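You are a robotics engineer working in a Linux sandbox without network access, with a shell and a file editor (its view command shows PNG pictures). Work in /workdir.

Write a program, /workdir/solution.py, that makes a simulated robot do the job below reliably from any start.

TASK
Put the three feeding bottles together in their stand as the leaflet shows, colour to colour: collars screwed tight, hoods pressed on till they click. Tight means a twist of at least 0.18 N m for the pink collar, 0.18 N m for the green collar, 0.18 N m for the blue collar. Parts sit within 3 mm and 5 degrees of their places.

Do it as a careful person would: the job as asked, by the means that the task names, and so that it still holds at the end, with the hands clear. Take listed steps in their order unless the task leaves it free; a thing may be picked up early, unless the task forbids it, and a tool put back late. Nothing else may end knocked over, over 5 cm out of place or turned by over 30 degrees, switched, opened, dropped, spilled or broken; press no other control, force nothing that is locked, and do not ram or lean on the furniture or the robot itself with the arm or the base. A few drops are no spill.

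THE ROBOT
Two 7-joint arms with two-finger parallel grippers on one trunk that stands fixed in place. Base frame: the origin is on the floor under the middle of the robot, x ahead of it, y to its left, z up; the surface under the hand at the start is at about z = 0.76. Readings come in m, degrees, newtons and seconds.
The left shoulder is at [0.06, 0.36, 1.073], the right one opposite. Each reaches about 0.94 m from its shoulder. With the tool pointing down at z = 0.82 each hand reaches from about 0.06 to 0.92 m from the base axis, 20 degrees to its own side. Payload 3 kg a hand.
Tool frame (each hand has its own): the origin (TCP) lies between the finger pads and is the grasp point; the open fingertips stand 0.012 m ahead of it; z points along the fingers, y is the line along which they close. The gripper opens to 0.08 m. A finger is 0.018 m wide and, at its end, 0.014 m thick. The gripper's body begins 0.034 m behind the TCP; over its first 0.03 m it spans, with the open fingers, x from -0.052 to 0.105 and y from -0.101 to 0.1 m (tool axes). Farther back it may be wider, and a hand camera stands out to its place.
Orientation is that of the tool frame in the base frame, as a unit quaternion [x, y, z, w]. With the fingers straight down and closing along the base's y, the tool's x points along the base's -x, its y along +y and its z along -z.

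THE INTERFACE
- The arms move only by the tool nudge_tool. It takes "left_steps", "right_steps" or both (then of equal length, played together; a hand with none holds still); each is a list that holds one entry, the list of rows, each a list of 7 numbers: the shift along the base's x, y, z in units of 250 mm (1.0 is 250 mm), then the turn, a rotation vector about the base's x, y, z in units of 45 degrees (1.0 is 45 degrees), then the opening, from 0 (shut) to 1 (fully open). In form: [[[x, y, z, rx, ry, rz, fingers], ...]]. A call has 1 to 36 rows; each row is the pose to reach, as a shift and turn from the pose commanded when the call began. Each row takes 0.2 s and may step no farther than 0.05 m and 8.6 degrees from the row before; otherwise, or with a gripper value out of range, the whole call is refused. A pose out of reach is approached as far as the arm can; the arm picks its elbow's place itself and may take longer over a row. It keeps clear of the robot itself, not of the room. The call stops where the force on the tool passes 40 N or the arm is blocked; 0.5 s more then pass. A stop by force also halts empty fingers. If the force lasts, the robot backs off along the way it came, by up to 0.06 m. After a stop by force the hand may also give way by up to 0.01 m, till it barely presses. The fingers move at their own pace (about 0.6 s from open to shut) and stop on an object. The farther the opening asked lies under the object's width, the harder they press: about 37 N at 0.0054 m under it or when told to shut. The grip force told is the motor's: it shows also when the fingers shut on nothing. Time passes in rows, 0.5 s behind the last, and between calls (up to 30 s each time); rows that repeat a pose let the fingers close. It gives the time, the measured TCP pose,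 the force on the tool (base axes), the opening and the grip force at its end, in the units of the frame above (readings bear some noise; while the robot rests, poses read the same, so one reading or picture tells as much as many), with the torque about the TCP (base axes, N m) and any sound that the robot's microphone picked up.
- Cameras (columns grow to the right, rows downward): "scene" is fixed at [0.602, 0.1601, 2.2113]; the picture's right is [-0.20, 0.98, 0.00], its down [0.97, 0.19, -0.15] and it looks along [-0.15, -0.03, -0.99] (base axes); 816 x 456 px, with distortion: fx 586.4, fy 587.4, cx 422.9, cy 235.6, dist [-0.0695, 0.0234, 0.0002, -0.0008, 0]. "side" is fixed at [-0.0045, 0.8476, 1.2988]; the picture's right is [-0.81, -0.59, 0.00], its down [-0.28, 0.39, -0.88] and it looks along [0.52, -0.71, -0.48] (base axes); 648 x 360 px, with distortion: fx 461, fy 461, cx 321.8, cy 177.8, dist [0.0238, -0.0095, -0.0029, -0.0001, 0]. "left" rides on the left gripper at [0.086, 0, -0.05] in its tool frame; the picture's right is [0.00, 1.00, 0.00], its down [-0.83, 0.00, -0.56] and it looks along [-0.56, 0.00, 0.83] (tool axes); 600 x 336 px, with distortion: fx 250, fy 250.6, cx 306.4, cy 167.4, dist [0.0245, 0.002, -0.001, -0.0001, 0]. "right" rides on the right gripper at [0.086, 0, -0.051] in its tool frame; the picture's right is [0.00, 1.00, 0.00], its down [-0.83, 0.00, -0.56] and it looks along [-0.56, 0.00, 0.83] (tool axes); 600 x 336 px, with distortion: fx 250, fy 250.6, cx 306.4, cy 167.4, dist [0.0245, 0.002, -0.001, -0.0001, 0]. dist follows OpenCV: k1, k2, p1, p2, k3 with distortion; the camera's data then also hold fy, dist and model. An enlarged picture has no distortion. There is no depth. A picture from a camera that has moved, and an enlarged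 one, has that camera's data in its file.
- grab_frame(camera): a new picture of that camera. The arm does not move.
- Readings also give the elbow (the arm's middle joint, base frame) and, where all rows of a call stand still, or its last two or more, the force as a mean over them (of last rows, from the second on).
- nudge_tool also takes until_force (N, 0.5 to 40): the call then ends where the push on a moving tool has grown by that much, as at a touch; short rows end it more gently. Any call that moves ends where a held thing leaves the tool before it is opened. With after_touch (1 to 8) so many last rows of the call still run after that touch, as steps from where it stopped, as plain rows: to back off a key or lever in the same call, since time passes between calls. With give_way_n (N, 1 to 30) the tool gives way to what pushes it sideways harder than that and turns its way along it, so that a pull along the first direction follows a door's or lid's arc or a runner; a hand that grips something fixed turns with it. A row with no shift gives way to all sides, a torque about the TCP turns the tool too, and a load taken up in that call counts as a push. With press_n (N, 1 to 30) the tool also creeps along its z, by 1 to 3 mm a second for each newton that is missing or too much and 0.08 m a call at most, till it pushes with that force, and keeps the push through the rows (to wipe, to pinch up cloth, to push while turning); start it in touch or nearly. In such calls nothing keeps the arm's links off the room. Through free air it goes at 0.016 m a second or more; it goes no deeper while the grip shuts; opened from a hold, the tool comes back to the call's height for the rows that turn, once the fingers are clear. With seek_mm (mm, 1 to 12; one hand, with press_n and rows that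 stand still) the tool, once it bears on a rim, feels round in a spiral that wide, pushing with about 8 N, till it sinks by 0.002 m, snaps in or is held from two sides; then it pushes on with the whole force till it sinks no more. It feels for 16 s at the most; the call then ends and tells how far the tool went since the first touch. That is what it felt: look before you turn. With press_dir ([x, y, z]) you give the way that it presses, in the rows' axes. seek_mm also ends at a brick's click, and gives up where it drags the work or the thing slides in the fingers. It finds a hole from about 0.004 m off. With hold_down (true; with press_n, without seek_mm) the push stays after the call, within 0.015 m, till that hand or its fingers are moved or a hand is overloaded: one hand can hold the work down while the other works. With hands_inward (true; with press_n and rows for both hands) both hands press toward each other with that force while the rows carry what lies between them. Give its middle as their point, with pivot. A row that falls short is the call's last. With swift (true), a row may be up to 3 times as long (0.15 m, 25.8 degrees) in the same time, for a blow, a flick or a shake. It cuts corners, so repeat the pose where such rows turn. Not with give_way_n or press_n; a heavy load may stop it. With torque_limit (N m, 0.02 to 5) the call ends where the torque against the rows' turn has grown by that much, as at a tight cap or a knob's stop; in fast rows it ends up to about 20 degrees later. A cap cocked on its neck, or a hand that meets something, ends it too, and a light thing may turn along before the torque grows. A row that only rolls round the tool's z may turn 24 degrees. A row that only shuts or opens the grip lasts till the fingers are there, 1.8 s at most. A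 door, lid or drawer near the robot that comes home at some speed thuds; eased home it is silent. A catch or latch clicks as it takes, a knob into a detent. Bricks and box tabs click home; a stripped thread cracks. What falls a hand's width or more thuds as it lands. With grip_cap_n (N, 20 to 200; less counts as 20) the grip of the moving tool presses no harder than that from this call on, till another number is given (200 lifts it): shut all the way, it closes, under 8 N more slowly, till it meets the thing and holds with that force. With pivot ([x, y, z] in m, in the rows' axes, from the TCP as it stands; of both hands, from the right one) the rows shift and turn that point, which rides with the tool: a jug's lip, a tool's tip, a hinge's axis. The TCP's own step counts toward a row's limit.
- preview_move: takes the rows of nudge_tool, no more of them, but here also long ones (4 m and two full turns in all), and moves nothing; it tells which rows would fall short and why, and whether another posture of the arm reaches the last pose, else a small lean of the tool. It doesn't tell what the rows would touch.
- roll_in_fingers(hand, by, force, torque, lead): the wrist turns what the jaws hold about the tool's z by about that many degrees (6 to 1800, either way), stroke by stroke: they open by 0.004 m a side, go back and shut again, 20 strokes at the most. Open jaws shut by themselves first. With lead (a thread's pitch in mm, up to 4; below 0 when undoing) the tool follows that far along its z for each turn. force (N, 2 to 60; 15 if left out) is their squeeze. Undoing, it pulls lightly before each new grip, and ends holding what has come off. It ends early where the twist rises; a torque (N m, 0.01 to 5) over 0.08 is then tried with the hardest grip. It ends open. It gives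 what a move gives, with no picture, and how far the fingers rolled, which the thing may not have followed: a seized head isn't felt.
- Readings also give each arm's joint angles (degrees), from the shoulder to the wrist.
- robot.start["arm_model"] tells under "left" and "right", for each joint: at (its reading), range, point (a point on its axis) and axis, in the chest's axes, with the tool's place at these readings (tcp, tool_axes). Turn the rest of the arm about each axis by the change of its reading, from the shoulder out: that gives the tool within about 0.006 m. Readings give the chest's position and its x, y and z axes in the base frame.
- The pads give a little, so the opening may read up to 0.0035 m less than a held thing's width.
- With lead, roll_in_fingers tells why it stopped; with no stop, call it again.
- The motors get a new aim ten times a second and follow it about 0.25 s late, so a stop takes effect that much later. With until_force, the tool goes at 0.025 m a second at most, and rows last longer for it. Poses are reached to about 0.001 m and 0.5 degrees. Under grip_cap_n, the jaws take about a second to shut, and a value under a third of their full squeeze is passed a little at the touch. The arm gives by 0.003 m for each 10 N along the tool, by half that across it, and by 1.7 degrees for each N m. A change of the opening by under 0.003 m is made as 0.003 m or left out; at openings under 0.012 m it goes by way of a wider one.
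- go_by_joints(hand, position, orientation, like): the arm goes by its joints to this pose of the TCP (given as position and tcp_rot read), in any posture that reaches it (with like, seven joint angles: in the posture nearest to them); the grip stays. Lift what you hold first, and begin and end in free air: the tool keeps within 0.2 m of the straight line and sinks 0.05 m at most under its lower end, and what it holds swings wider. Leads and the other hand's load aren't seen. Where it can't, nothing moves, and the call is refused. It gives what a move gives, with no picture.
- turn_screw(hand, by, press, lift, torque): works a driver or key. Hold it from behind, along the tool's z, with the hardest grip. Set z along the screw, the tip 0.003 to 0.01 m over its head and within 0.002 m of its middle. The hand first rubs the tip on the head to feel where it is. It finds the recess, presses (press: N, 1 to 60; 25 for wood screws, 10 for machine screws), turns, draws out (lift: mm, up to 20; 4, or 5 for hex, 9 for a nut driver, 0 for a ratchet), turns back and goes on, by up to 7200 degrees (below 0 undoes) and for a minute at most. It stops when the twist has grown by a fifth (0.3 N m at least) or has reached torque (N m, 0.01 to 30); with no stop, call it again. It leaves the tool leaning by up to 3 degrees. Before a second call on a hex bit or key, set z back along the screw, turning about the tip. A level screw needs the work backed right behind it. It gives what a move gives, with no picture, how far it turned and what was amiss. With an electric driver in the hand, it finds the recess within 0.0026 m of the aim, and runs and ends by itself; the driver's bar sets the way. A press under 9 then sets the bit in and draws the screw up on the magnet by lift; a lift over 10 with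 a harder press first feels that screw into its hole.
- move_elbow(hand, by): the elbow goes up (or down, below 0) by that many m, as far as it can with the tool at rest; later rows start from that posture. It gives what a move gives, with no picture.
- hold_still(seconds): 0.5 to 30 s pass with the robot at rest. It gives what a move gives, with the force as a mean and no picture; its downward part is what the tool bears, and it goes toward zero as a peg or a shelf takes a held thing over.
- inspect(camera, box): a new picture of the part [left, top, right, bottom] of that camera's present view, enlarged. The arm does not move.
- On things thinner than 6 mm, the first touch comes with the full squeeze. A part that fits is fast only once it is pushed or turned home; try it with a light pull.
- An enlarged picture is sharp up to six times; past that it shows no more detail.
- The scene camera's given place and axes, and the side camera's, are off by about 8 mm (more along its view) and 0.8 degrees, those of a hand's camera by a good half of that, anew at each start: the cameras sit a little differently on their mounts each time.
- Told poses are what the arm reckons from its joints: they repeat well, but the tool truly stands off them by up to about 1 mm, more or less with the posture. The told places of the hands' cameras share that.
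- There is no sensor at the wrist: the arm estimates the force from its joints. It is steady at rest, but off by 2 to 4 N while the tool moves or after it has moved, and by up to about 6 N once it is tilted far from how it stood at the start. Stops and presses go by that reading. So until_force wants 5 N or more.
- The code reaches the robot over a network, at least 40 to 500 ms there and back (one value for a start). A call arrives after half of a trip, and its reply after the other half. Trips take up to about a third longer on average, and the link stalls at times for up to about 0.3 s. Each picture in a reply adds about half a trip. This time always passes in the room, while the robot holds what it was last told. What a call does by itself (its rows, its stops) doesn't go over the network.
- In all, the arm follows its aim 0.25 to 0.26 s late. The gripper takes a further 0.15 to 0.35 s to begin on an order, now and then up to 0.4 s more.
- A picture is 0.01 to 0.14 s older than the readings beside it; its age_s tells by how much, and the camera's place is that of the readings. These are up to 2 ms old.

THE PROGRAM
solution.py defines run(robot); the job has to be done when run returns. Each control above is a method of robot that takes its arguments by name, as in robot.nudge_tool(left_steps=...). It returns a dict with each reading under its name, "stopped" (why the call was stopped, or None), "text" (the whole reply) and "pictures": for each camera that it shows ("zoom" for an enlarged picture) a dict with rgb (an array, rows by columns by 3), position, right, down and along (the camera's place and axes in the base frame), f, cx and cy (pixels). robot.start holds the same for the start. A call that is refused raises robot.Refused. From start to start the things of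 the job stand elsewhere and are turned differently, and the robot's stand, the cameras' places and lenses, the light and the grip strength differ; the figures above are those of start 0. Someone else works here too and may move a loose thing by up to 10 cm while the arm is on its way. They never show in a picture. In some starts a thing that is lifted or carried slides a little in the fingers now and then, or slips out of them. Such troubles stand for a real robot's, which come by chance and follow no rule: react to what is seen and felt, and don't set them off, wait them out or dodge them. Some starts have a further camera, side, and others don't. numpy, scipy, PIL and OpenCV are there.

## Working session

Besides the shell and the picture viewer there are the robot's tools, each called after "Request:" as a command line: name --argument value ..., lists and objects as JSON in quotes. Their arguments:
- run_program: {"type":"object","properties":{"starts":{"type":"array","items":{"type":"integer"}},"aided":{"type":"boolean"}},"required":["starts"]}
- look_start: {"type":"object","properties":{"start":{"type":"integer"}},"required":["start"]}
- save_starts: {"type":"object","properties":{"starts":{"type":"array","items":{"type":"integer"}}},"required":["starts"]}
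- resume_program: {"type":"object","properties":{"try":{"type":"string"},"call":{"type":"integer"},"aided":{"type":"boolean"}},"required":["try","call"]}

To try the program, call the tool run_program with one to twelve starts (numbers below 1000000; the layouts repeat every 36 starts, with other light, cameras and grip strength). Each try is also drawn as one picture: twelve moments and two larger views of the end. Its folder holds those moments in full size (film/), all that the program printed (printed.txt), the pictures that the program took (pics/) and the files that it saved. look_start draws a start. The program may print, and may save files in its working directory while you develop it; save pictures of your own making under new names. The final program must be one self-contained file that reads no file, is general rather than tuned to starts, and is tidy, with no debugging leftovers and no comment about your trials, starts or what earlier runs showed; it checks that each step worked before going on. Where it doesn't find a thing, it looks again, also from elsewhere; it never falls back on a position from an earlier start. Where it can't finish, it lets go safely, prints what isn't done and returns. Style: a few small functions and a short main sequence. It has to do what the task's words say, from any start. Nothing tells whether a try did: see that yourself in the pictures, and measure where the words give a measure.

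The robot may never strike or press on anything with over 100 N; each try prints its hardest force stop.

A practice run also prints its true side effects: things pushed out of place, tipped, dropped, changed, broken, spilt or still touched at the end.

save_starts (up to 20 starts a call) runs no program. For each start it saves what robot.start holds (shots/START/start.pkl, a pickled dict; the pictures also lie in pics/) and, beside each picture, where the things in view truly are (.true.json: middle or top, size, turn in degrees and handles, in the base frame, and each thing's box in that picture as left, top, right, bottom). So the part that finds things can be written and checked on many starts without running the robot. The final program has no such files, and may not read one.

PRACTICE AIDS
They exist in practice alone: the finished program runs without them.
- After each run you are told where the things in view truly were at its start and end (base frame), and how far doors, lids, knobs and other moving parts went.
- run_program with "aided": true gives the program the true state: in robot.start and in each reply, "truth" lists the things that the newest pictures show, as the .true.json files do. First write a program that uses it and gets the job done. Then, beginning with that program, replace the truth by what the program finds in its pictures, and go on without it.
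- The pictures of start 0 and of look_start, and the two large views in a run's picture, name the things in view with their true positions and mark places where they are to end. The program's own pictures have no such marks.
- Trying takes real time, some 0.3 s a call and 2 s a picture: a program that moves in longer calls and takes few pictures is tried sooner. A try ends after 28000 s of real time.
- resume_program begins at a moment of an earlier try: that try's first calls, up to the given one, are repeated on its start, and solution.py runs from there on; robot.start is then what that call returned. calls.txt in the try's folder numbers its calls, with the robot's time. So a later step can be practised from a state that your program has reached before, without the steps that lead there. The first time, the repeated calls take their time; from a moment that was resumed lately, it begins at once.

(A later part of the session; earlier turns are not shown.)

```bash
cd /workdir; cat src/h_bench.py src/i_plan.py
```

```text
KINDS = ("bottle", "tube", "teat", "collar", "hood")
TINTS = {"tube": "purple", "teat": "amber"}
RESTS = {"bottle": (0, 90), "tube": (81,), "teat": (0, 114), "collar": (0, 180), "hood": (0, 93, 180)}
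LOOKOUTS = {"left": [(0.37, 0.5), (0.52, 0.2)], "right": [(0.38, -0.31), (0.36, -0.02), (0.52, -0.2)]}
FURTHER_LOOKOUTS = {"left": [(0.6, 0.45), (0.33, 0.25)], "right": [(0.6, 0.0), (0.62, -0.22)]}


def suits(part, kind, colour):
    return part.kind == kind and (part.colour == colour or part.colour not in COLOURS)


def landmark_of(stack):
    """What shows best where the top of a stack is."""
    top = stack[-1]
    if top.kind == "collar":
        return Thing("nipple", "amber", np.append(top.place[:2], TABLE + HANDLING["teat"].seat), np.eye(3))
    return replace(top, kind="flange") if top.kind == "tube" else top


def seated(kind, stack):
    """The part of a kind that belongs on a stack, in its place over the ring."""
    ring = stack[0]
    return Thing(kind, TINTS.get(kind, ring.colour), np.append(ring.place[:2], TABLE + HANDLING[kind].seat), np.eye(3))


def seen_top(stack, views):
    """The landmark of a stack, upright or tipped in its ring, whichever fits best."""
    ring, landmark = stack[0], landmark_of(stack)
    landmark, views = replace(landmark, place=np.append(ring.place[:2], landmark.place[2])), [view.hiding(ring.pieces()) for view in views]
    best, = fit([landmark], views)
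    for lean in (6, 12, 18, 24) if best.match < 0.55 else ():
        for yaw in np.linspace(0, 360, lean, endpoint=False):
            seen, = fit([landmark.moved(0, turn(np.radians(lean) * heading(yaw + 90)), ring.at(0.028) + 0.027 * heading(yaw))], views)
            best = seen if seen.match > max(0.5, best.match + 0.1 * (best.lean() < 1)) else best
    return best


class Bench:
    """The arms and all that is known of the table.

    stacks holds, for each colour, the ring and the parts seen on it, built all that was put there, and leaning the bottle if it leans;
    busy is the job in hand, troubles counts the failures of each, and doubted maps the spots where something unknown was seen.
    """

    def __init__(self, robot):
        readings = dict(robot.start)
        self.arms = [Arm(robot, side, readings) for side in LOOKOUTS]
        for arm in self.arms:
            arm.home = self.lookout(arm, LOOKOUTS[arm.side][0])
            self.other(arm).keep_off = balls(arm, arm.home.posture[None])
        self.table, self.fixtures, self.loose, self.stacks, self.built, self.leaning = None, [], [], {}, {}, {}
        self.doubted, self.busy, self.troubles = np.zeros(GRID.shape[:2], bool), None, Counter()

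    def turn_to(self, job):
        """Takes up a job, with the more freedom in the choice of poses the more often it has failed."""
        self.busy = job
        for arm in self.arms:
            arm.whim = 0.5 * max(0, self.troubles[job] - 1)

    def stage(self, colour):
        """How many steps are done for a bottle."""
        return sum(1 + part.worked for part in self.stacks.get(colour, [])[1:])

    def rings(self):
        return [stack[0] for stack in self.stacks.values()]

    def things(self):
        plate = [replace(ring, kind="stand", colour="white") for ring in self.rings()[1:2]]
        return self.fixtures + self.loose + plate + [thing for stack in self.stacks.values() for thing in stack]

    def stacked(self):
        return [piece for stack in self.stacks.values() for part in stack[1:] for piece in part.pieces()]

    def room(self, *without):
        return Room([thing for thing in self.things() if thing not in without], self.table)

    def park(self, arm):
        if np.linalg.norm(arm.pose()[0] - arm.home.place) > 0.01:
            travel(arm, self.other(arm), self.room(), arm.home)

    def other(self, arm):
        return self.arms[arm is self.arms[0]]

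    def go(self, arm, goal):
        """Takes an arm to a pose in free air, once the other arm is out of the way."""
        self.park(self.other(arm))
        if arm.load:
            carry(arm, self.room(), goal.place)
        travel(arm, self.other(arm), self.room(), goal)

    def lookout(self, arm, spot):
        place, frame = np.append(spot, 1.17), pointing(0, -10)
        return Pose(place, frame, arm.chain.inverse(place[None], frame[None])[0][0])

    def overview(self, spots):
        """Pictures of the whole table, by arm."""
        views = {}
        for arm in self.arms:
            for spot in spots[arm.side][::-1]:
                self.go(arm, self.lookout(arm, spot))
                views.setdefault(arm, []).append(arm.look())
        return views

    def note_stand(self, rings):
        """Takes note of where the rings are; what stands in them has moved with them."""
        moved = {ring.colour: [ring] for ring in rings}
        for colour, (ring, *parts) in self.stacks.items():
            moved[colour] += [replace(part, place=part.place + moved[colour][0].place - ring.place) for part in parts]
        self.stacks = moved

    def note_furniture(self, views):
        self.note_stand(find_stand(views))
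        self.table, self.fixtures = find_table(views), []
        for kind, yaws in (("leaflet", range(-30, 31, 3)), ("rack", range(0, 180, 6))):
            allowed = self.open_table() & (GRID[..., 0] < self.table[1][0] - 0.06)
            self.fixtures += find(views, resting(kind, "white", [0], yaws), allowed, height=TABLE + 0.01)[:1]

    def open_table(self):
        """Map of the table top where neither the stand nor the leaflet is."""
        taken = sum(footprint(thing, GRID.shape[:2], CORNER) for thing in self.things() if thing.kind in ("stand", "leaflet"))
        return ((GRID > self.table[0]) & (GRID < self.table[1])).all(2) & (taken == 0)

    def calibrate(self, arm, views):
        """Finds how the arm's camera sits on its mount, from looks at the rings from several sides."""
        middle, close = self.rings()[1].place, []
        facing = azimuth(middle - arm.chain.points[0])
        for side, height in ((-1, 0.22), (0, 0.1), (1, 0.22)):
            aims = np.array(list(itertools.product((75, 60, 45, 30), (0.02, 0.06, 0.1), (0, 0.03, 0.06))))
            places = [middle - back * heading(facing + side * yaw) + (height + rise) * UP for yaw, back, rise in aims]
            frames = [pointing(facing + side * yaw, -8) for yaw in aims[:, 0]]
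            for pose in ranked(arm, self.room(), places, frames, 0.08, aims @ [-0.03, 10, 15], 0.05)[:1]:
                self.go(arm, pose)
                close.append(arm.look(*self.rings()))
        rings = fit(self.rings(), views + close, reach=0.016, mount=arm.mount)
        rings = fit(rings, views + close, reach=0.004, mount=arm.mount)
        if rings[0].match < 0.85 - 0.2 * arm.whim:
            arm.mount[:] = 0
            raise Trouble("the looks at the stand do not agree")
        self.note_stand(rings)

    def missing(self):
        """How many parts of each kind and colour are not accounted for."""
        whole = Counter((kind, TINTS.get(kind, colour)) for kind in KINDS for colour in COLOURS)
        return whole - Counter((part.kind, part.colour) for part in self.things() + [arm.load for arm in self.arms if arm.load])

    def search(self, views, allowed, floor=TABLE, least=0.4):
        """Finds missing parts that rest on a floor, however they lie."""
        found = []
        for (kind, colour), count in self.missing().items():
            known = [piece for thing in self.things() if thing.colour == colour for piece in thing.pieces()]
            fits, rest = [], [view.hiding(known) for view in views]
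            for lean in RESTS[kind]:
                if sum(part.match > 0.85 for part in fits) < count:
                    attitudes = resting(kind, colour, [lean], range(0, 360, 10) if lean % 180 else [0], floor)
                    fits += find(rest, attitudes, allowed, FLOATS if lean % 180 or floor > TABLE else SLIDES)
            found += fits
        for part in sorted(found, key=lambda part: -part.match):
            if (part.kind, part.colour) in self.missing() and part.match > least:
                if all(overlap(part, other) < 0.3 for other in self.loose if other.colour == part.colour):
                    self.loose.append(part)

    def note_parts(self, views):
        self.loose = []
        self.search([view.hiding(self.stacked()) for view in views], self.open_table())

    def note_stacks(self, views):
        """Strikes off the parts that are not seen on their stacks, and notes the bottles that lean."""
        self.leaning = {}
        for colour, stack in self.stacks.items():
            stack += [replace(part, place=np.append(stack[0].place[:2], part.place[2])) for part in self.built.get(colour, [])[len(stack):]]
            self.built[colour] = list(stack)
            while stack[1:] and (top := seen_top(stack, views)).match < 0.3:
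                stack.pop()
            if stack[1:] and np.linalg.norm((top.middle() - stack[0].place) * LEVEL) > 0.007:
                foot = np.append(stack[0].place[:2], landmark_of(stack).place[2])
                self.leaning[colour] = seated("bottle", stack).moved(top.place - foot, top.frame, foot)

    def note_perched(self, views):
        """Finds parts that have fallen on the stand or a stack; one that has fallen right into its place counts as put on."""
        for stack in self.stacks.values():
            home = seated(KINDS[min(4, len(stack) - 1)], stack)
            if (home.kind, home.colour) not in self.missing() or len(stack) > 5:
                continue
            if home.kind == "bottle":
                stack.append(home)
                continue
            model = replace(home, kind="flange") if home.kind == "tube" else home
            part, = fit([replace(model, place=home.place + 0.005 * UP)], views, FLOATS, 0.015)
            off = np.abs(part.middle() - model.middle())
            sits = (off < (0.007, 0.007, 0.02)).all() and part.lean() < 20 if home.kind == "collar" else (off < 0.003).all() and part.lean() < 8
            if part.match > 0.65 and sits and home.kind != "hood":
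                stack.append(replace(home, place=home.place + off[2] * (home.kind == "collar") * UP))
            elif part.match > 0.55 and part.middle()[2] > model.middle()[2] - 0.003:
                self.loose.append(replace(part, kind=home.kind))
        self.note_stacks(views)
        near = np.linalg.norm(GRID - self.rings()[1].place[:2], axis=2) < 0.16
        for floor, allowed in ((0.012, near | self.open_table()), (0.032, near), (0.127, near)):
            self.search(views, allowed, TABLE + floor, 0.5)

    def survey(self):
        """Finds all things anew; where some are missing, it looks from more places."""
        views = self.overview(LOOKOUTS)
        self.note_furniture(sum(views.values(), []))
        for arm in self.arms[::-1]:
            if not arm.mount.any():
                self.calibrate(arm, views[arm])
        views = sum(views.values(), [])
        self.note_furniture(views)
        self.note_stacks(views)
        self.note_parts(views)
        if self.missing() or self.arms[0].whim:
            views += sum(self.overview(FURTHER_LOOKOUTS).values(), [])
            self.note_parts(views)
        if self.missing():
            self.note_perched(views)

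    def confirm(self, arm):
        """A wide look from where the arm is, to see that no part lies near it where none is known; a spot is doubted only once."""
        view = arm.look()
        rest = view.hiding([piece for thing in self.things() for piece in thing.pieces()])
        near = cv2.erode(np.uint8(self.open_table()), np.ones((11, 11))) * (np.linalg.norm(GRID - arm.pose()[0][:2], axis=2) < 0.22)
        maps = [overhead([rest], colour, TABLE) for colour in (*COLOURS, "purple", "amber")]
        visible = sample(rest.clear, rest.project(np.dstack([GRID, np.full(GRID.shape[:2], TABLE)])))
        maps[-1] -= 1.3 * cv2.blur(maps[-1], (25, 25)) / (cv2.blur(visible, (25, 25)) + 0.05)
        strange = np.any([cv2.blur(np.float32(near * seen), (5, 5)) > 0.3 for seen in maps], 0) & ~self.doubted
        if strange.any():
            self.doubted |= cv2.dilate(np.uint8(strange), np.ones((9, 9))) > 0
            raise Trouble("something on the table has moved")
        return view
@dataclass(frozen=True)
class Handling:
    """How a kind of part is gripped and where it belongs (m and N)."""
    tips: float  # the lowest height on the part to which the fingers may reach
    opening: float  # of the jaws before and after the grip
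    width: float  # that the jaws read when they hold it
    squeeze: float
    seat: float  # height of its foot over the table when it is in place
    clear: float  # how far over that it is free of what it goes into
    enough: float  # how far over that it may stop and still have gone in
    drop: float = 0.0  # how far over its place it is let go


HANDLING = {"bottle": Handling(0.1, 0.062, 0.039, 30, 0.01, 0.022, 0.012),
            "tube": Handling(0.0885, 0.054, 0.0375, 20, 0.025, 0.1, 0.025, 0.013),
            "teat": Handling(0.01, 0.046, 0.021, 20, 0.122, 0.005, 0.003),
            "collar": Handling(0.0125, 0.064, 0.0455, 200, 0.1135, 0.053, 0.0095),
            "hood": Handling(0.013, 0.07, 0.0525, 200, 0.125, 0.041, 0.0055)}
LEANS = (0, 15, -15, 30, -30, 40, -40, 50, -50, 60, -60, 70, -70, 80, -80, 90, -90)
YAWS = range(0, 360, 15)
SEAT = TABLE + HANDLING["collar"].seat
PITCH = 0.003
GRIP = 0.0255
TWIST_STROKE = 30
TIGHT = 0.35


def slant_cost(frames):
    """Cost of leaning the hand, forward or (far more) sideways."""
    return 2 * np.arccos(np.clip(-frames[:, 2, 2], -1, 1)) ** 2 + 15 * frames[:, 2, 1] ** 2


def grips(arm, room, part, leans, steep=0.7):
    """For each lean of the hand against the part's axis, the best pose that grips the part."""
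    how, aims = HANDLING[part.kind], np.array(list(itertools.product(YAWS, leans)))
    frames = part.frame @ np.array([pointing(*aim) for aim in aims])
    aims, frames = aims[-frames[:, 2, 2] > steep], frames[-frames[:, 2, 2] > steep]
    if not len(aims):
        return {}
    heights = how.tips + 0.008 * np.cos(np.radians(aims[:, 1:])) + 0.009 * np.abs(np.sin(np.radians(aims[:, 1:])))
    places = part.at(heights) - 0.004 * frames[:, :, 2]
    fingertips = places[:, 2] + (frames[:, 2] @ np.vstack(hand_shape(how.opening)[:2]).T).min(1)
    places[:, 2] += np.clip(TABLE + 0.0045 - fingertips, 0, 0.004)
    poses = ranked(arm, room, places, frames, how.opening, slant_cost(frames), max(0.06, how.clear + 0.03))
    return {aims[pose.number, 1]: pose for pose in poses[::-1]}


def rough_grips(arm, room, part):
    """Poses that grip a lying part anywhere along it; jaws that stand askew turn it as they shut."""
    poses, surface, top = [], skin(part.pieces()), 0.6 * np.vstack(SHAPES[part.kind])[:, 2].max()
    for skew in (0, 15, 30, 45, 54, 62):
        heights = np.arange(top, 0.015 / np.cos(np.radians(skew)), -0.006)
        if not len(heights) or any(pose.cost < 0.5 + skew / 15 for pose in poses):
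            break
        aims = np.array(list(itertools.product({skew, -skew, 180 + skew, 180 - skew}, range(-45, 46, 9), heights, (0.005, 0.009))))
        frames = np.array([pointing(azimuth(part.frame[:, 2]) + yaw, tilt) for yaw, tilt in aims[:, :2]])
        places = part.at(aims[:, 2:3]) - aims[:, 3:] * frames[:, :, 2]
        costs = slant_cost(frames) + skew / 15 + 30 * (top - aims[:, 2]) + 400 * (aims[:, 3] - 0.005)
        x, y, z = np.moveaxis((surface - places[:, None]) @ frames, 2, 0)
        openings = 0.014 + 0.004 * np.ceil(500 * np.abs(y * (np.abs(x) < 0.012)).max(1))
        openings[((z < -0.031) & (-0.055 < x) & (x < 0.108)).any(1)] = np.inf
        for opening in set(openings[openings < 0.08]):
            these = openings == opening
            poses += ranked(arm, room, places[these], frames[these], opening, costs[these], 0.06)[:1]
    return poses


def destination(bench, part, colour):
    """The part as it is to stand on a stack."""
    return replace(part, place=np.append(bench.stacks[colour][-1].middle()[:2], TABLE + HANDLING[part.kind].seat), frame=np.eye(3))


def any_ways(bench, part, room):
    """Ways (cost, arm, grip) to take a part at all, such that it can be set upright if it should be; the best first."""
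    ways = [(pose.cost, arm, pose) for arm in bench.arms for pose in grips(arm, room, part, LEANS).values()]
    if 60 < part.lean() < 130:
        ways += [(pose.cost, arm, pose) for arm in bench.arms for pose in rough_grips(arm, room, part)]
    if part.lean() > 30 and part.kind != "tube":
        ways = [(cost + resting_slant(part.within(pose.place, pose.frame), pose.opening)[0] / 2, arm, pose) for cost, arm, pose in ways]
    return sorted(ways, key=lambda way: way[0])


def direct_ways(bench, part, colour):
    """Ways (cost, arm, grip) to take a part such that the same hand can put it on a stack, the best first."""
    goal, ways = destination(bench, part, colour), []
    goal.place = goal.place + HANDLING[part.kind].drop * UP
    here, there = bench.room(part), bench.room(part, *bench.stacks[colour])
    for arm in bench.arms if part.kind == "tube" or part.lean() < 30 else ():
        picks = grips(arm, here, part, LEANS)
        seats = grips(arm, there, goal, list(picks), 0.3) if picks else {}
        ways += [(picks[lean].cost + seat.cost, arm, picks[lean]) for lean, seat in seats.items()]
    return sorted(ways, key=lambda way: way[0])


def foreseen(bench, kind):
    """The bench as it will be when the parts of a kind are put on."""
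    later = copy.copy(bench)
    later.loose = [part for part in bench.loose if KINDS.index(part.kind) >= KINDS.index(kind)]
    later.stacks = {colour: stack + [seated(k, stack) for k in KINDS[len(stack) - 1:KINDS.index(kind) + 1]] for colour, stack in bench.stacks.items()}
    return later


def standing_poses(bench, arm, colour):
    """Poses in which the arm's load stands in its place on a stack, the best first."""
    how, level = HANDLING[arm.load.kind], pointing(0)
    frames = np.array([turn(np.radians(yaw) * UP) @ aligning(level @ arm.load.frame[:, 2], UP) @ level for yaw in YAWS])
    places = destination(bench, arm.load, colour).place + how.drop * UP - frames @ arm.load.place
    return ranked(arm, bench.room(*bench.stacks[colour]), places, frames, how.opening, slant_cost(frames), how.clear + 0.03)


def open_spots(bench, radius, keep_off):
    """Places on the table with room round them and so far from the stand's middle, those within easy reach of both arms first."""
    free = np.uint8(bench.open_table() & (np.linalg.norm(GRID - bench.rings()[1].place[:2], axis=2) > keep_off))
    free = cv2.erode(free * ~bench.doubted, np.ones((11, 11))) * (sum(footprint(thing, free.shape, CORNER) for thing in bench.things()) == 0)
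    room = cv2.distanceTransform(np.uint8(free), cv2.DIST_L2, 5) * CELL
    scores = (room > radius + 0.008) * (1 + np.minimum(room, radius + 0.04) - 0.15 * np.linalg.norm(GRID - [0.42, 0.1], axis=2))
    while scores.max() > 0:
        row, column = np.unravel_index(scores.argmax(), scores.shape)
        yield GRID[row, column]
        cv2.circle(scores, (int(column), int(row)), 12, 0, -1)


def settled(part):
    """The part as it will come to rest on the table."""
    lean = min(RESTS[part.kind], key=lambda rest: abs(rest - part.lean()))
    rest, = resting(part.kind, part.colour, [lean], [azimuth(part.frame[:, 2])])
    return replace(rest, place=rest.place + part.middle() * LEVEL)


def resting_slant(load, opening, most=70):
    """Cost, lean and height of the hand as it best sets a load down: upright if that can be, else lying."""
    options, rests, play = [], RESTS[load.kind], 7 if load.kind == "bottle" else 20
    for tilt in range(-most, most + 1):
        part, hand = load.placed(np.zeros(3), pointing(0, tilt)), np.vstack(hand_shape(opening)) @ pointing(0, tilt)[2]
        low = np.vstack(part.pieces())[:, 2].min() - 0.001
        drop = max(0, 0.006 + low - hand.min())
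        misfit = min(((part.lean() - rest) / play) ** 2 + (rest - rests[0]) / 9 for rest in rests)
        options.append((misfit + 200 * drop + abs(tilt) / 400, tilt, TABLE + drop - low))
    return min(options)


def resting_poses(bench, arm, most):
    """Ways (cost, pose) to lay the arm's load down, with the hand leant so far at most, where it will be easy to take."""
    load, opening, options = arm.load, min(0.08, arm.width() + 0.018), []
    _, tilt, z = resting_slant(load, opening, most)
    frames, rest = np.array([pointing(yaw, tilt) for yaw in range(0, 360, 45)]), settled(load.placed(np.zeros(3), pointing(0, tilt)))
    radius, lies = np.linalg.norm((np.vstack(rest.pieces()) - rest.middle())[:, :2], axis=1).max(), rest.lean() > 30
    later, colour = foreseen(bench, load.kind), load.colour if load.colour in COLOURS else bench.rings()[1].colour
    for spot in itertools.islice(open_spots(bench, radius, 0.13 if load.kind == "hood" else 0), 10):
        poses = ranked(arm, bench.room(), np.c_[spot - (frames @ load.middle())[:, :2], np.full(8, z)], frames, opening, rise=0.06)
        for pose in poses[:6 if lies else 1]:
            ways = direct_ways(later, settled(load.placed(pose.place, pose.frame)), colour)
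            options.append((0.3 * pose.cost + (ways[0][0] if ways else 20), pose))
        if options and min(cost for cost, _ in options) < (3.3 if lies else 0.9):
            break
    return options


def screw_stroke(bench, colour):
    """The arm, first pose and angle of the best stroke for turning a collar."""
    room, collar, options = bench.room(*bench.stacks[colour]), bench.stacks[colour][-1], []
    for arm in bench.arms:
        for pose in grips(arm, room, replace(collar, frame=np.eye(3)), [0]).values():
            postures = np.tile(pose.posture, (20, 1))
            postures[:, 6] = (arm.chain.low[6] + arm.chain.high[6]) / 2 + arm.inward * np.radians(np.arange(-142.5, 150, 15))
            frames, margins = arm.chain.forward(postures)[3], room.margin(arm, postures, pose.opening)
            for first, count in itertools.product(range(16), (4, 6, 8, 11)):
                if first + count < 20 and margins[first:first + count + 1].min() > 0.003:
                    cost = pose.cost - count / 4 - 100 * min(0.012, margins[first:first + count + 1].min()) + abs(first + count / 2 - 9.5) / 20
                    options.append((cost, arm, replace(pose, frame=pointing(azimuth(-frames[first, :, 0])), posture=postures[first]), 15 * count))
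    if not options:
        raise Trouble(f"no hand can turn the {collar}")
    return min(options, key=lambda option: option[0])[1:]


def side_holds(bench, room, helper, colour):
    """Poses in which a hand, slanting in clear of the neighbours, holds a bottle by its body."""
    middle, bottle = bench.rings()[1], bench.stacks[colour][1]
    row, end = middle.frame[:, 0], (bench.stacks[colour][0].place - middle.place) @ middle.frame[:, 0] / 0.086
    yaws = azimuth(row) + np.array(YAWS)
    aims = [(yaw, tilt) for yaw in yaws for tilt in (50, 55) if abs(heading(yaw) @ row) < 0.1 or end * heading(yaw) @ row < -0.1]
    places = [bottle.at(0.0665 + 0.0016 * (tilt - 50)) - 0.012 * heading(yaw) for yaw, tilt in aims]
    frames = [pointing(*aim) for aim in aims]
    return [pose for swivel in (0, -0.5, -0.8, -1.1) for pose in ranked(helper, room, places, frames, 0.072, rise=0.12, swivel=swivel)]


def tightening_way(bench, colour, *without):
    """The best way (cost, helper, hold, arm, grip) for one hand to hold a bottle while the other twists its collar."""
    room, ways = bench.room(*without, *(part for stack in bench.stacks.values() for part in stack[1:])), []
    places, frames = [bench.stacks[colour][-1].at(GRIP)] * len(YAWS), [bench.rings()[1].frame @ pointing(yaw) for yaw in YAWS]
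    for helper, arm in itertools.permutations(bench.arms):
        holds = side_holds(bench, room, helper, colour)
        for grip in ranked(arm, room, places, frames, HANDLING["collar"].opening, rise=0.1):
            if not arm.chain.low[6] + 0.1 < grip.posture[6] + arm.inward * np.radians(TWIST_STROKE) < arm.chain.high[6] - 0.1:
                continue
            low, high = balls(arm, np.array([grip.posture, drawn_back(arm, grip).posture]))[:, None]
            for hold in holds:
                facing = np.degrees(np.angle(complex(*grip.frame[:2, 0]) / complex(*hold.frame[:2, 2]))) - TWIST_STROKE / 2
                if abs(facing) < 31:
                    others = balls(helper, hold.posture[None])
                    gap = min(apart(low[:, :6], others)[0], apart(low, others[:, :6])[0], apart(high, others)[0] + 0.01)
                    ways += [(hold.cost + grip.cost + abs(facing) / 50 + 0.02 / gap, helper, hold, arm, grip)] if gap > 0.003 else []
    room = bench.room(*without)
    for cost, helper, hold, arm, grip in sorted(ways, key=lambda way: way[0])[:25]:
        moves = (helper, hold, helper.keep_off), (arm, grip, balls(helper, hold.posture[None]))
        if all(route(hand, room, others, hand.home, drawn_back(hand, pose))[1] <= 0 for hand, pose, others in moves):
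            return cost, helper, hold, arm, grip
    return (np.inf,)
```

```bash
cd /workdir; cat src/j_skills.py src/k_screw.py src/m_main.py
```

```text
def pick(bench, arm, part, grip):
    """Takes a loose part, following it by eye on the way down."""
    bench.go(arm, shifted(arm, grip, 0.2 * UP))
    wide = bench.confirm(arm)
    arm.jaws(grip.opening)
    arm.glide(grip.place + 0.055 * UP, grip.frame)
    close, lies = arm.look(part), 30 < part.lean() < 150 or np.vstack(part.pieces())[:, 2].min() > TABLE + 0.004
    seen, = fit(fit([part], [wide, close], FLOATS if lies else SLIDES), [close], reach=0.005)
    if seen.match < 0.35:
        raise Trouble(f"the {part} is not seen where it was")
    spin = seen.frame @ part.frame.T
    place, frame = spin @ (grip.place - part.place) + seen.place, turn(Rotation.from_matrix(spin).as_rotvec() * UP) @ grip.frame
    arm.glide(place + 0.04 * UP, frame)
    if arm.glide(place, frame, pace=0.005, until_force=10)["stopped"]:
        raise Trouble(f"the fingers met something at the {part}")
    arm.jaws(0, grip_cap_n=HANDLING[part.kind].squeeze)
    if arm.width() < 0.004:
        raise Trouble(f"the fingers missed the {part}")
    arm.hold(seen)
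    bench.loose.remove(part)
    rise(arm, 0.03)
    if arm.swings:
        arm.check_load(arm.look())


def let_go(arm, opening):
    """Opens the jaws and gives the load as it was let go."""
    part, arm.load = arm.held(), None
    arm.jaws(opening)
    return part


def lay_down(bench, arm):
    """Puts the load on an open spot of the table."""
    options = resting_poses(bench, arm, 70) or resting_poses(bench, arm, 30)
    if not options:
        raise Trouble(f"there is no room to put the {arm.load} down")
    pose = min(options, key=lambda option: option[0])[1]
    bench.go(arm, shifted(arm, pose, 0.065 * UP))
    planned = arm.held()
    arm.check_load(bench.confirm(arm))
    if abs(arm.held().lean() - planned.lean()) > 15:
        raise Trouble(f"the {arm.load} has swung in the fingers")
    arm.glide(pose.place + 0.035 * UP, pose.frame)
    arm.touch(pose.place)
    part = settled(let_go(arm, pose.opening))
    rise(arm, 0.06)
    bench.loose += fit([part], [arm.look(part)], reach=0.015)
    rise(arm, 0.14)


def empty_hands(bench):
    for arm in bench.arms:
        if arm.load:
            lay_down(bench, arm)


def take_anyhow(bench, part):
    """Takes a part by whatever grip there is room for; a neighbour that hems it in is set aside first."""
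    empty_hands(bench)
    ways = any_ways(bench, part, bench.room(part))
    if not ways or ways[0][0] > 6:
        for neighbour in sorted(bench.loose, key=lambda other: np.linalg.norm(other.middle() - part.middle()))[1:5]:
            freed, moves = any_ways(bench, part, bench.room(part, neighbour)), any_ways(bench, neighbour, bench.room(neighbour))
            if freed and moves and (not ways or max(freed[0][0], moves[0][0]) < ways[0][0] - 2):
                pick(bench, moves[0][1], neighbour, moves[0][2])
                lay_down(bench, moves[0][1])
                ways = any_ways(bench, part, bench.room(part))
                break
    if not ways:
        raise Trouble(f"no hand can get at the {part}")
    pick(bench, ways[0][1], part, ways[0][2])
    return ways[0][1]


def make_room(bench):
    """Sets aside the parts that bottles in the stand would hem in."""
    for part in list(bench.loose):
        if part.kind != "bottle" and part in bench.loose:
            later = any_ways(bench, part, foreseen(bench, part.kind).room(part))
            if not later or later[0][0] > 3.5:
                bottles = [other for other in bench.loose if other.kind == "bottle"]
                early = any_ways(bench, part, bench.room(part, *bottles))
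                if early and (not later or early[0][0] < later[0][0] - 1.5):
                    lay_down(bench, take_anyhow(bench, part))


def fetch(bench, kind, colour):
    """Gets a part into a hand such that it can go on a stack, and gives that arm."""
    for _ in range(4):
        arm = next((arm for arm in bench.arms if arm.load), None)
        if not arm:
            parts = [part for part in bench.loose if suits(part, kind, colour)]
            if not parts:
                raise Trouble(f"no {kind} for the {colour} bottle is to be seen")
            ways = [(*way, part) for part in parts for way in direct_ways(bench, part, colour)[:1] if way[0] < 5]
            if ways:
                _, arm, grip, part = min(ways, key=lambda way: way[0])
                pick(bench, arm, part, grip)
            else:
                arm = take_anyhow(bench, min(parts, key=lambda part: min((way[0] for way in any_ways(bench, part, bench.room(part))), default=99)))
        well_held = suits(arm.load, kind, colour) and arm.width() > 0.6 * HANDLING[kind].width and (kind == "tube" or not arm.swings)
        if well_held and any(pose.cost < 6 for pose in standing_poses(bench, arm, colour)):
            return arm
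        lay_down(bench, arm)
    raise Trouble(f"the {kind} cannot be held as the {colour} bottle needs it")


def note_top(bench, colour, view):
    """Sees exactly where the top of a stack is."""
    stack = bench.stacks[colour]
    known = [landmark_of(stack)] if stack[1:] else bench.rings()
    seen = fit(known, [view if stack[1:] else view.hiding(bench.stacked())], reach=0.005)
    if seen[0].match < 0.4:
        raise Trouble(f"the {stack[-1]} is not seen where it was")
    if stack[1:]:
        stack[-1] = replace(stack[-1], place=stack[-1].place + seen[0].place - known[0].place)
    else:
        bench.note_stand(seen)


def line_up(bench, arm, colour):
    """Brings the load, upright, just over a stack."""
    how, poses = HANDLING[arm.load.kind], standing_poses(bench, arm, colour)
    if not poses:
        raise Trouble(f"the {arm.load} cannot be brought to the {colour} bottle")
    bench.go(arm, shifted(arm, poses[0], (how.clear + 0.035) * UP))
    bench.confirm(arm)
    for _ in range(4):
        view = arm.look(arm.held(), *(bench.rings() if arm.load.kind == "bottle" else [landmark_of(bench.stacks[colour])]))
        if arm.load.kind != "tube":
            note_top(bench, colour, view)
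        if not arm.check_load(view) or arm.held().lean() > 15:
            break
        frame = aligning(arm.held().frame[:, 2], UP) @ arm.pose()[1]
        place = destination(bench, arm.load, colour).place - frame @ arm.load.place
        if np.linalg.norm((place - arm.pose()[0]) * LEVEL) < 0.005:
            return arm.glide(place + (how.clear + 0.008) * UP, frame)
        arm.glide(place + (how.clear + 0.025) * UP, frame)
    raise Trouble(f"the {arm.load} does not stay put in the fingers")


def excess(arm):
    """How far the load stands over its seat."""
    return arm.held().place[2] - TABLE - HANDLING[arm.load.kind].seat


def lower(arm):
    """Lowers the load till it is in its place, or for a collar on its thread; where it catches, it is felt in."""
    kind, how = arm.load.kind, HANDLING[arm.load.kind]
    arm.touch(arm.pose()[0] - (excess(arm) - (how.drop or -0.003)) * UP)
    if excess(arm) > how.enough:
        arm.check_load(arm.look(arm.held()))
    if excess(arm) > how.enough and kind == "collar":
        for angle in (-20, 20):
            arm.press(12, angle)
    if excess(arm) > how.enough and kind not in TINTS:
        arm.press(10, seek_mm=5)
    if excess(arm) > how.enough:
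        raise Trouble(f"the {arm.load} does not go home")


def snap(arm, ring):
    """Presses the hood in hand down till it clicks, keeping it over the ring's middle."""
    for force in (24, 27, 30, 30):
        arm.press(force, rows=10, shift=(ring.place - arm.held().place) * LEVEL, torque_limit=2)
        if arm.clicked:
            return
    raise Trouble(f"the {arm.load} did not click")


def verify(bench, arm, colour):
    """Looks at the part last put on a stack."""
    stack = bench.stacks[colour]
    landmark = landmark_of(stack)
    top = np.append(landmark.place[:2], np.vstack(landmark.pieces())[:, 2].max())
    aims = np.array(list(itertools.product(YAWS, (0, 0.04, 0.08))))
    places = [top + 0.08 * UP - back * heading(yaw) for yaw, back in aims]
    for pose in ranked(arm, bench.room(), places, [pointing(yaw) for yaw in aims[:, 0]], arm.opening, 10 * aims[:, 1])[:1]:
        bench.go(arm, pose)
    seen, = fit([landmark], [arm.look(landmark)])
    shift = seen.place - landmark.place
    if seen.match < 0.4 or np.linalg.norm(shift) > 0.005:
        doubtful = stack.pop() if stack[-1].kind in TINTS else stack[-1]
        raise Trouble(f"the {doubtful} does not sit right over the {stack[0]}")
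    stack[-1] = replace(stack[-1], place=stack[-1].place + shift)


def add(kind, bench, colour):
    """Puts the next part on a stack."""
    arm = fetch(bench, kind, colour)
    line_up(bench, arm, colour)
    lower(arm)
    stack = bench.stacks[colour]
    if kind == "hood":
        snap(arm, stack[0])
    part = let_go(arm, HANDLING[kind].opening)
    stack.append(destination(bench, part, colour) if kind not in ("collar", "hood") else seated(kind, stack))
    if kind == "collar":
        stack[-1].place[2] = part.place[2]
    bench.built.pop(colour, None)
    rise(arm, 0.08)
    if kind != "collar":
        verify(bench, arm, colour)


def straighten(bench, colour):
    """Sets a bottle upright that leans in its ring."""
    stack, bottle = bench.stacks[colour], bench.leaning[colour]
    height = max(0.108, np.vstack([piece for part in stack for piece in part.pieces()])[:, 2].max() - TABLE - 0.042)
    room, frames = bench.room(*stack), [bottle.frame @ pointing(yaw) for yaw in YAWS]
    ways = [(pose.cost, arm, pose) for arm in bench.arms for pose in ranked(arm, room, [bottle.at(height)] * len(YAWS), frames, 0.072, rise=0.1)]
    if not ways:
        raise Trouble(f"no hand can get at the {bottle}")
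    _, arm, grip = min(ways, key=lambda way: way[0])
    bench.go(arm, shifted(arm, grip, 0.1 * bottle.frame[:, 2]))
    arm.jaws(grip.opening)
    arm.touch(grip.place)
    arm.jaws(0, grip_cap_n=30)
    arm.glide(seated("bottle", stack).at(height + 0.001), aligning(bottle.frame[:, 2], UP) @ grip.frame, pace=0.004, until_force=20)
    arm.jaws(grip.opening)
    rise(arm, 0.1)
def take_collar(arm, collar, frame):
    """Shuts the jaws on the collar's upper step; their width tells if it stands higher or lower than was thought."""
    for _ in range(7):
        arm.glide(collar.at(GRIP), frame)
        arm.jaws(0, grip_cap_n=HANDLING["collar"].squeeze)
        if 0.043 < arm.width() < 0.0495:
            return
        collar.place[2] = max(SEAT, collar.place[2] + np.interp(arm.width(), (0.03, 0.043, 0.0495), (-0.004, -0.001, 0.0015)))
        arm.jaws(HANDLING["collar"].opening)
    raise Trouble(f"the fingers get no hold on the {collar}")


def release_collar(arm, turn_back):
    arm.jaws(HANDLING["collar"].opening)
    arm.nudge(0.002 * UP, turn_back * UP, rows=1 + int(turn_back / 22))


def run_down(bench, colour):
    """Runs a collar down its thread with one hand, pushing so that the bottle does not turn along."""
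    empty_hands(bench)
    arm, start, angle = screw_stroke(bench, colour)
    collar, spare = bench.stacks[colour][-1], 0
    bench.go(arm, shifted(arm, start, 0.08 * UP))
    bench.confirm(arm)
    arm.jaws(start.opening)
    arm.glide(collar.at(GRIP + 0.004), start.frame)
    for _ in range(2000 // angle):
        take_collar(arm, collar, start.frame)
        arm.press(20, -angle, rows=angle // 15, torque_limit=1.0)
        place, frame = arm.pose()
        swept = np.degrees(Rotation.from_matrix(frame @ start.frame.T).magnitude())
        spare = spare + swept if collar.place[2] < SEAT + 0.001 else 0
        collar.place[2] = max(SEAT, min(collar.place[2] - PITCH * swept / 360, place[2] - GRIP + 0.0032))
        release_collar(arm, swept if spare < 300 else 0)
        if spare >= 300:
            collar.worked = 1
            return rise(arm, 0.08)
    raise Trouble(f"the {collar} does not screw down")


def clear_lane(bench, colour):
    """Sets aside a part that lies where a hand has to go to hold a bottle, and gives the best way to tighten its collar."""
    cost, *way = tightening_way(bench, colour)
    for part in sorted(bench.loose, key=lambda part: np.linalg.norm(part.place - bench.stacks[colour][0].place))[:2]:
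        if cost > 3 and tightening_way(bench, colour, part)[0] < cost - 1:
            lay_down(bench, take_anyhow(bench, part))
            cost, *way = tightening_way(bench, colour)
    if not way:
        raise Trouble(f"no hand can hold the {colour} bottle")
    return way


def hold_bottle(bench, helper, hold, bottle):
    """Comes down beside a bottle, goes in and grips its body."""
    bench.go(helper, drawn_back(helper, hold))
    bench.confirm(helper)
    helper.jaws(hold.opening)
    helper.glide(hold.place - 0.04 * hold.frame[:, 2], hold.frame)
    if helper.glide(hold.place, hold.frame, pace=0.005, until_force=12)["stopped"]:
        raise Trouble(f"the hand met something at the {bottle}")
    helper.jaws(0, grip_cap_n=200)
    if helper.width() < 0.045:
        raise Trouble(f"the fingers get no hold on the {bottle}")


def twist(arm, helper):
    """Turns the gripped collar till it resists, lets it go, and gives the twist that both arms felt (N m)."""
    arm.press(25, rows=4, torque_limit=2)
    if not arm.press(25, -TWIST_STROKE, rows=TWIST_STROKE // 2, torque_limit=0.45)["stopped"]:
        release_collar(arm, TWIST_STROKE)
        return 0.0
    arm.press(25, rows=4, torque_limit=2)
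    arm.press(25, -3.5, torque_limit=2)
    loaded = arm.read("wrist_torque")[2] - helper.read("wrist_torque")[2]
    release_collar(arm, 0)
    return (loaded - arm.read("wrist_torque")[2] + helper.read("wrist_torque")[2]) / 2


def tighten(bench, colour):
    """Twists a collar tight while the other hand holds the bottle."""
    empty_hands(bench)
    helper, hold, arm, grip = clear_lane(bench, colour)
    collar = bench.stacks[colour][-1]
    hold_bottle(bench, helper, hold, bench.stacks[colour][1])
    travel(arm, helper, bench.room(), drawn_back(arm, grip))
    arm.jaws(grip.opening)
    arm.glide(collar.at(GRIP + 0.03), grip.frame)
    for _ in range(25):
        take_collar(arm, collar, grip.frame)
        felt = twist(arm, helper)
        if felt > TIGHT:
            break
    withdraw(bench)
    if felt <= TIGHT or collar.place[2] > SEAT + 0.0025:
        raise Trouble(f"the {collar} does not get tight on its seat")
    collar.worked = 2
    print(f"The {collar} is tight at {felt:.2f} N m.")


def back_off(arm):
    """Takes a hand up out of the work; it lets go of all but a load."""
    if arm.opening == 0 and not arm.load:
        arm.jaws(arm.width() + 0.018)
    place, frame = arm.pose()
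    if place[2] < 1.0 + 0.03 * bool(arm.load):
        slide(arm, shifted(arm, arm.stance(), 0.04 * (UP if arm.load else -frame[:, 2])))
        rise(arm, 0.1)


def withdraw(bench):
    """Takes the hands, the upper one first, to their homes."""
    for arm in sorted(bench.arms, key=lambda arm: -arm.pose()[0][2]):
        back_off(arm)
        bench.park(arm)
STEPS = {"place in its ring": partial(add, "bottle"), "vent tube": partial(add, "tube"), "teat": partial(add, "teat"),
         "collar": partial(add, "collar"), "screwed-down collar": run_down, "tight collar": tighten, "hood": partial(add, "hood")}


def recover(bench):
    """Frees the hands, takes them out of the work and looks at the table anew."""
    for arm in bench.arms:
        if arm.load:
            with contextlib.suppress(Trouble):
                back_off(arm)
                lay_down(bench, arm)
    withdraw(bench)
    bench.survey()
    empty_hands(bench)


def next_job(bench):
    """Stage and colour of the earliest step that is left and has not failed too often."""
    jobs = zip(map(bench.stage, COLOURS), COLOURS)
    return min((job for job in jobs if job[0] < len(STEPS) and bench.troubles[job] < 6), default=None)


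def work(bench):
    """Does the leaflet's steps in their order, each for all three bottles, going by what is seen to be done."""
    if not bench.busy and bench.troubles[None] < 4:
        make_room(bench)
    while job := next_job(bench):
        bench.turn_to(job)
        list(STEPS.values())[job[0]](bench, job[1])


def run(robot):
    bench = Bench(robot)
    for _ in range(30):
        try:
            recover(bench)
            if leaning := [colour for colour in bench.leaning if bench.troubles[colour] < 3]:
                bench.troubles[leaning[0]] += 1
                straighten(bench, leaning[0])
            elif next_job(bench):
                work(bench)
            else:
                break
        except (Trouble, robot.Refused) as trouble:
            print(f"Trouble: {trouble}.")
            bench.troubles[bench.busy] += 1
            bench.turn_to(bench.busy)
    for step in (withdraw, empty_hands, withdraw):
        with contextlib.suppress(Trouble, robot.Refused):
            step(bench)
    for colour in COLOURS:
        for name in list(STEPS)[bench.stage(colour):][:1]:
            print(f"Not done: the {colour} bottle lacks its {name} and all that comes after.")
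```

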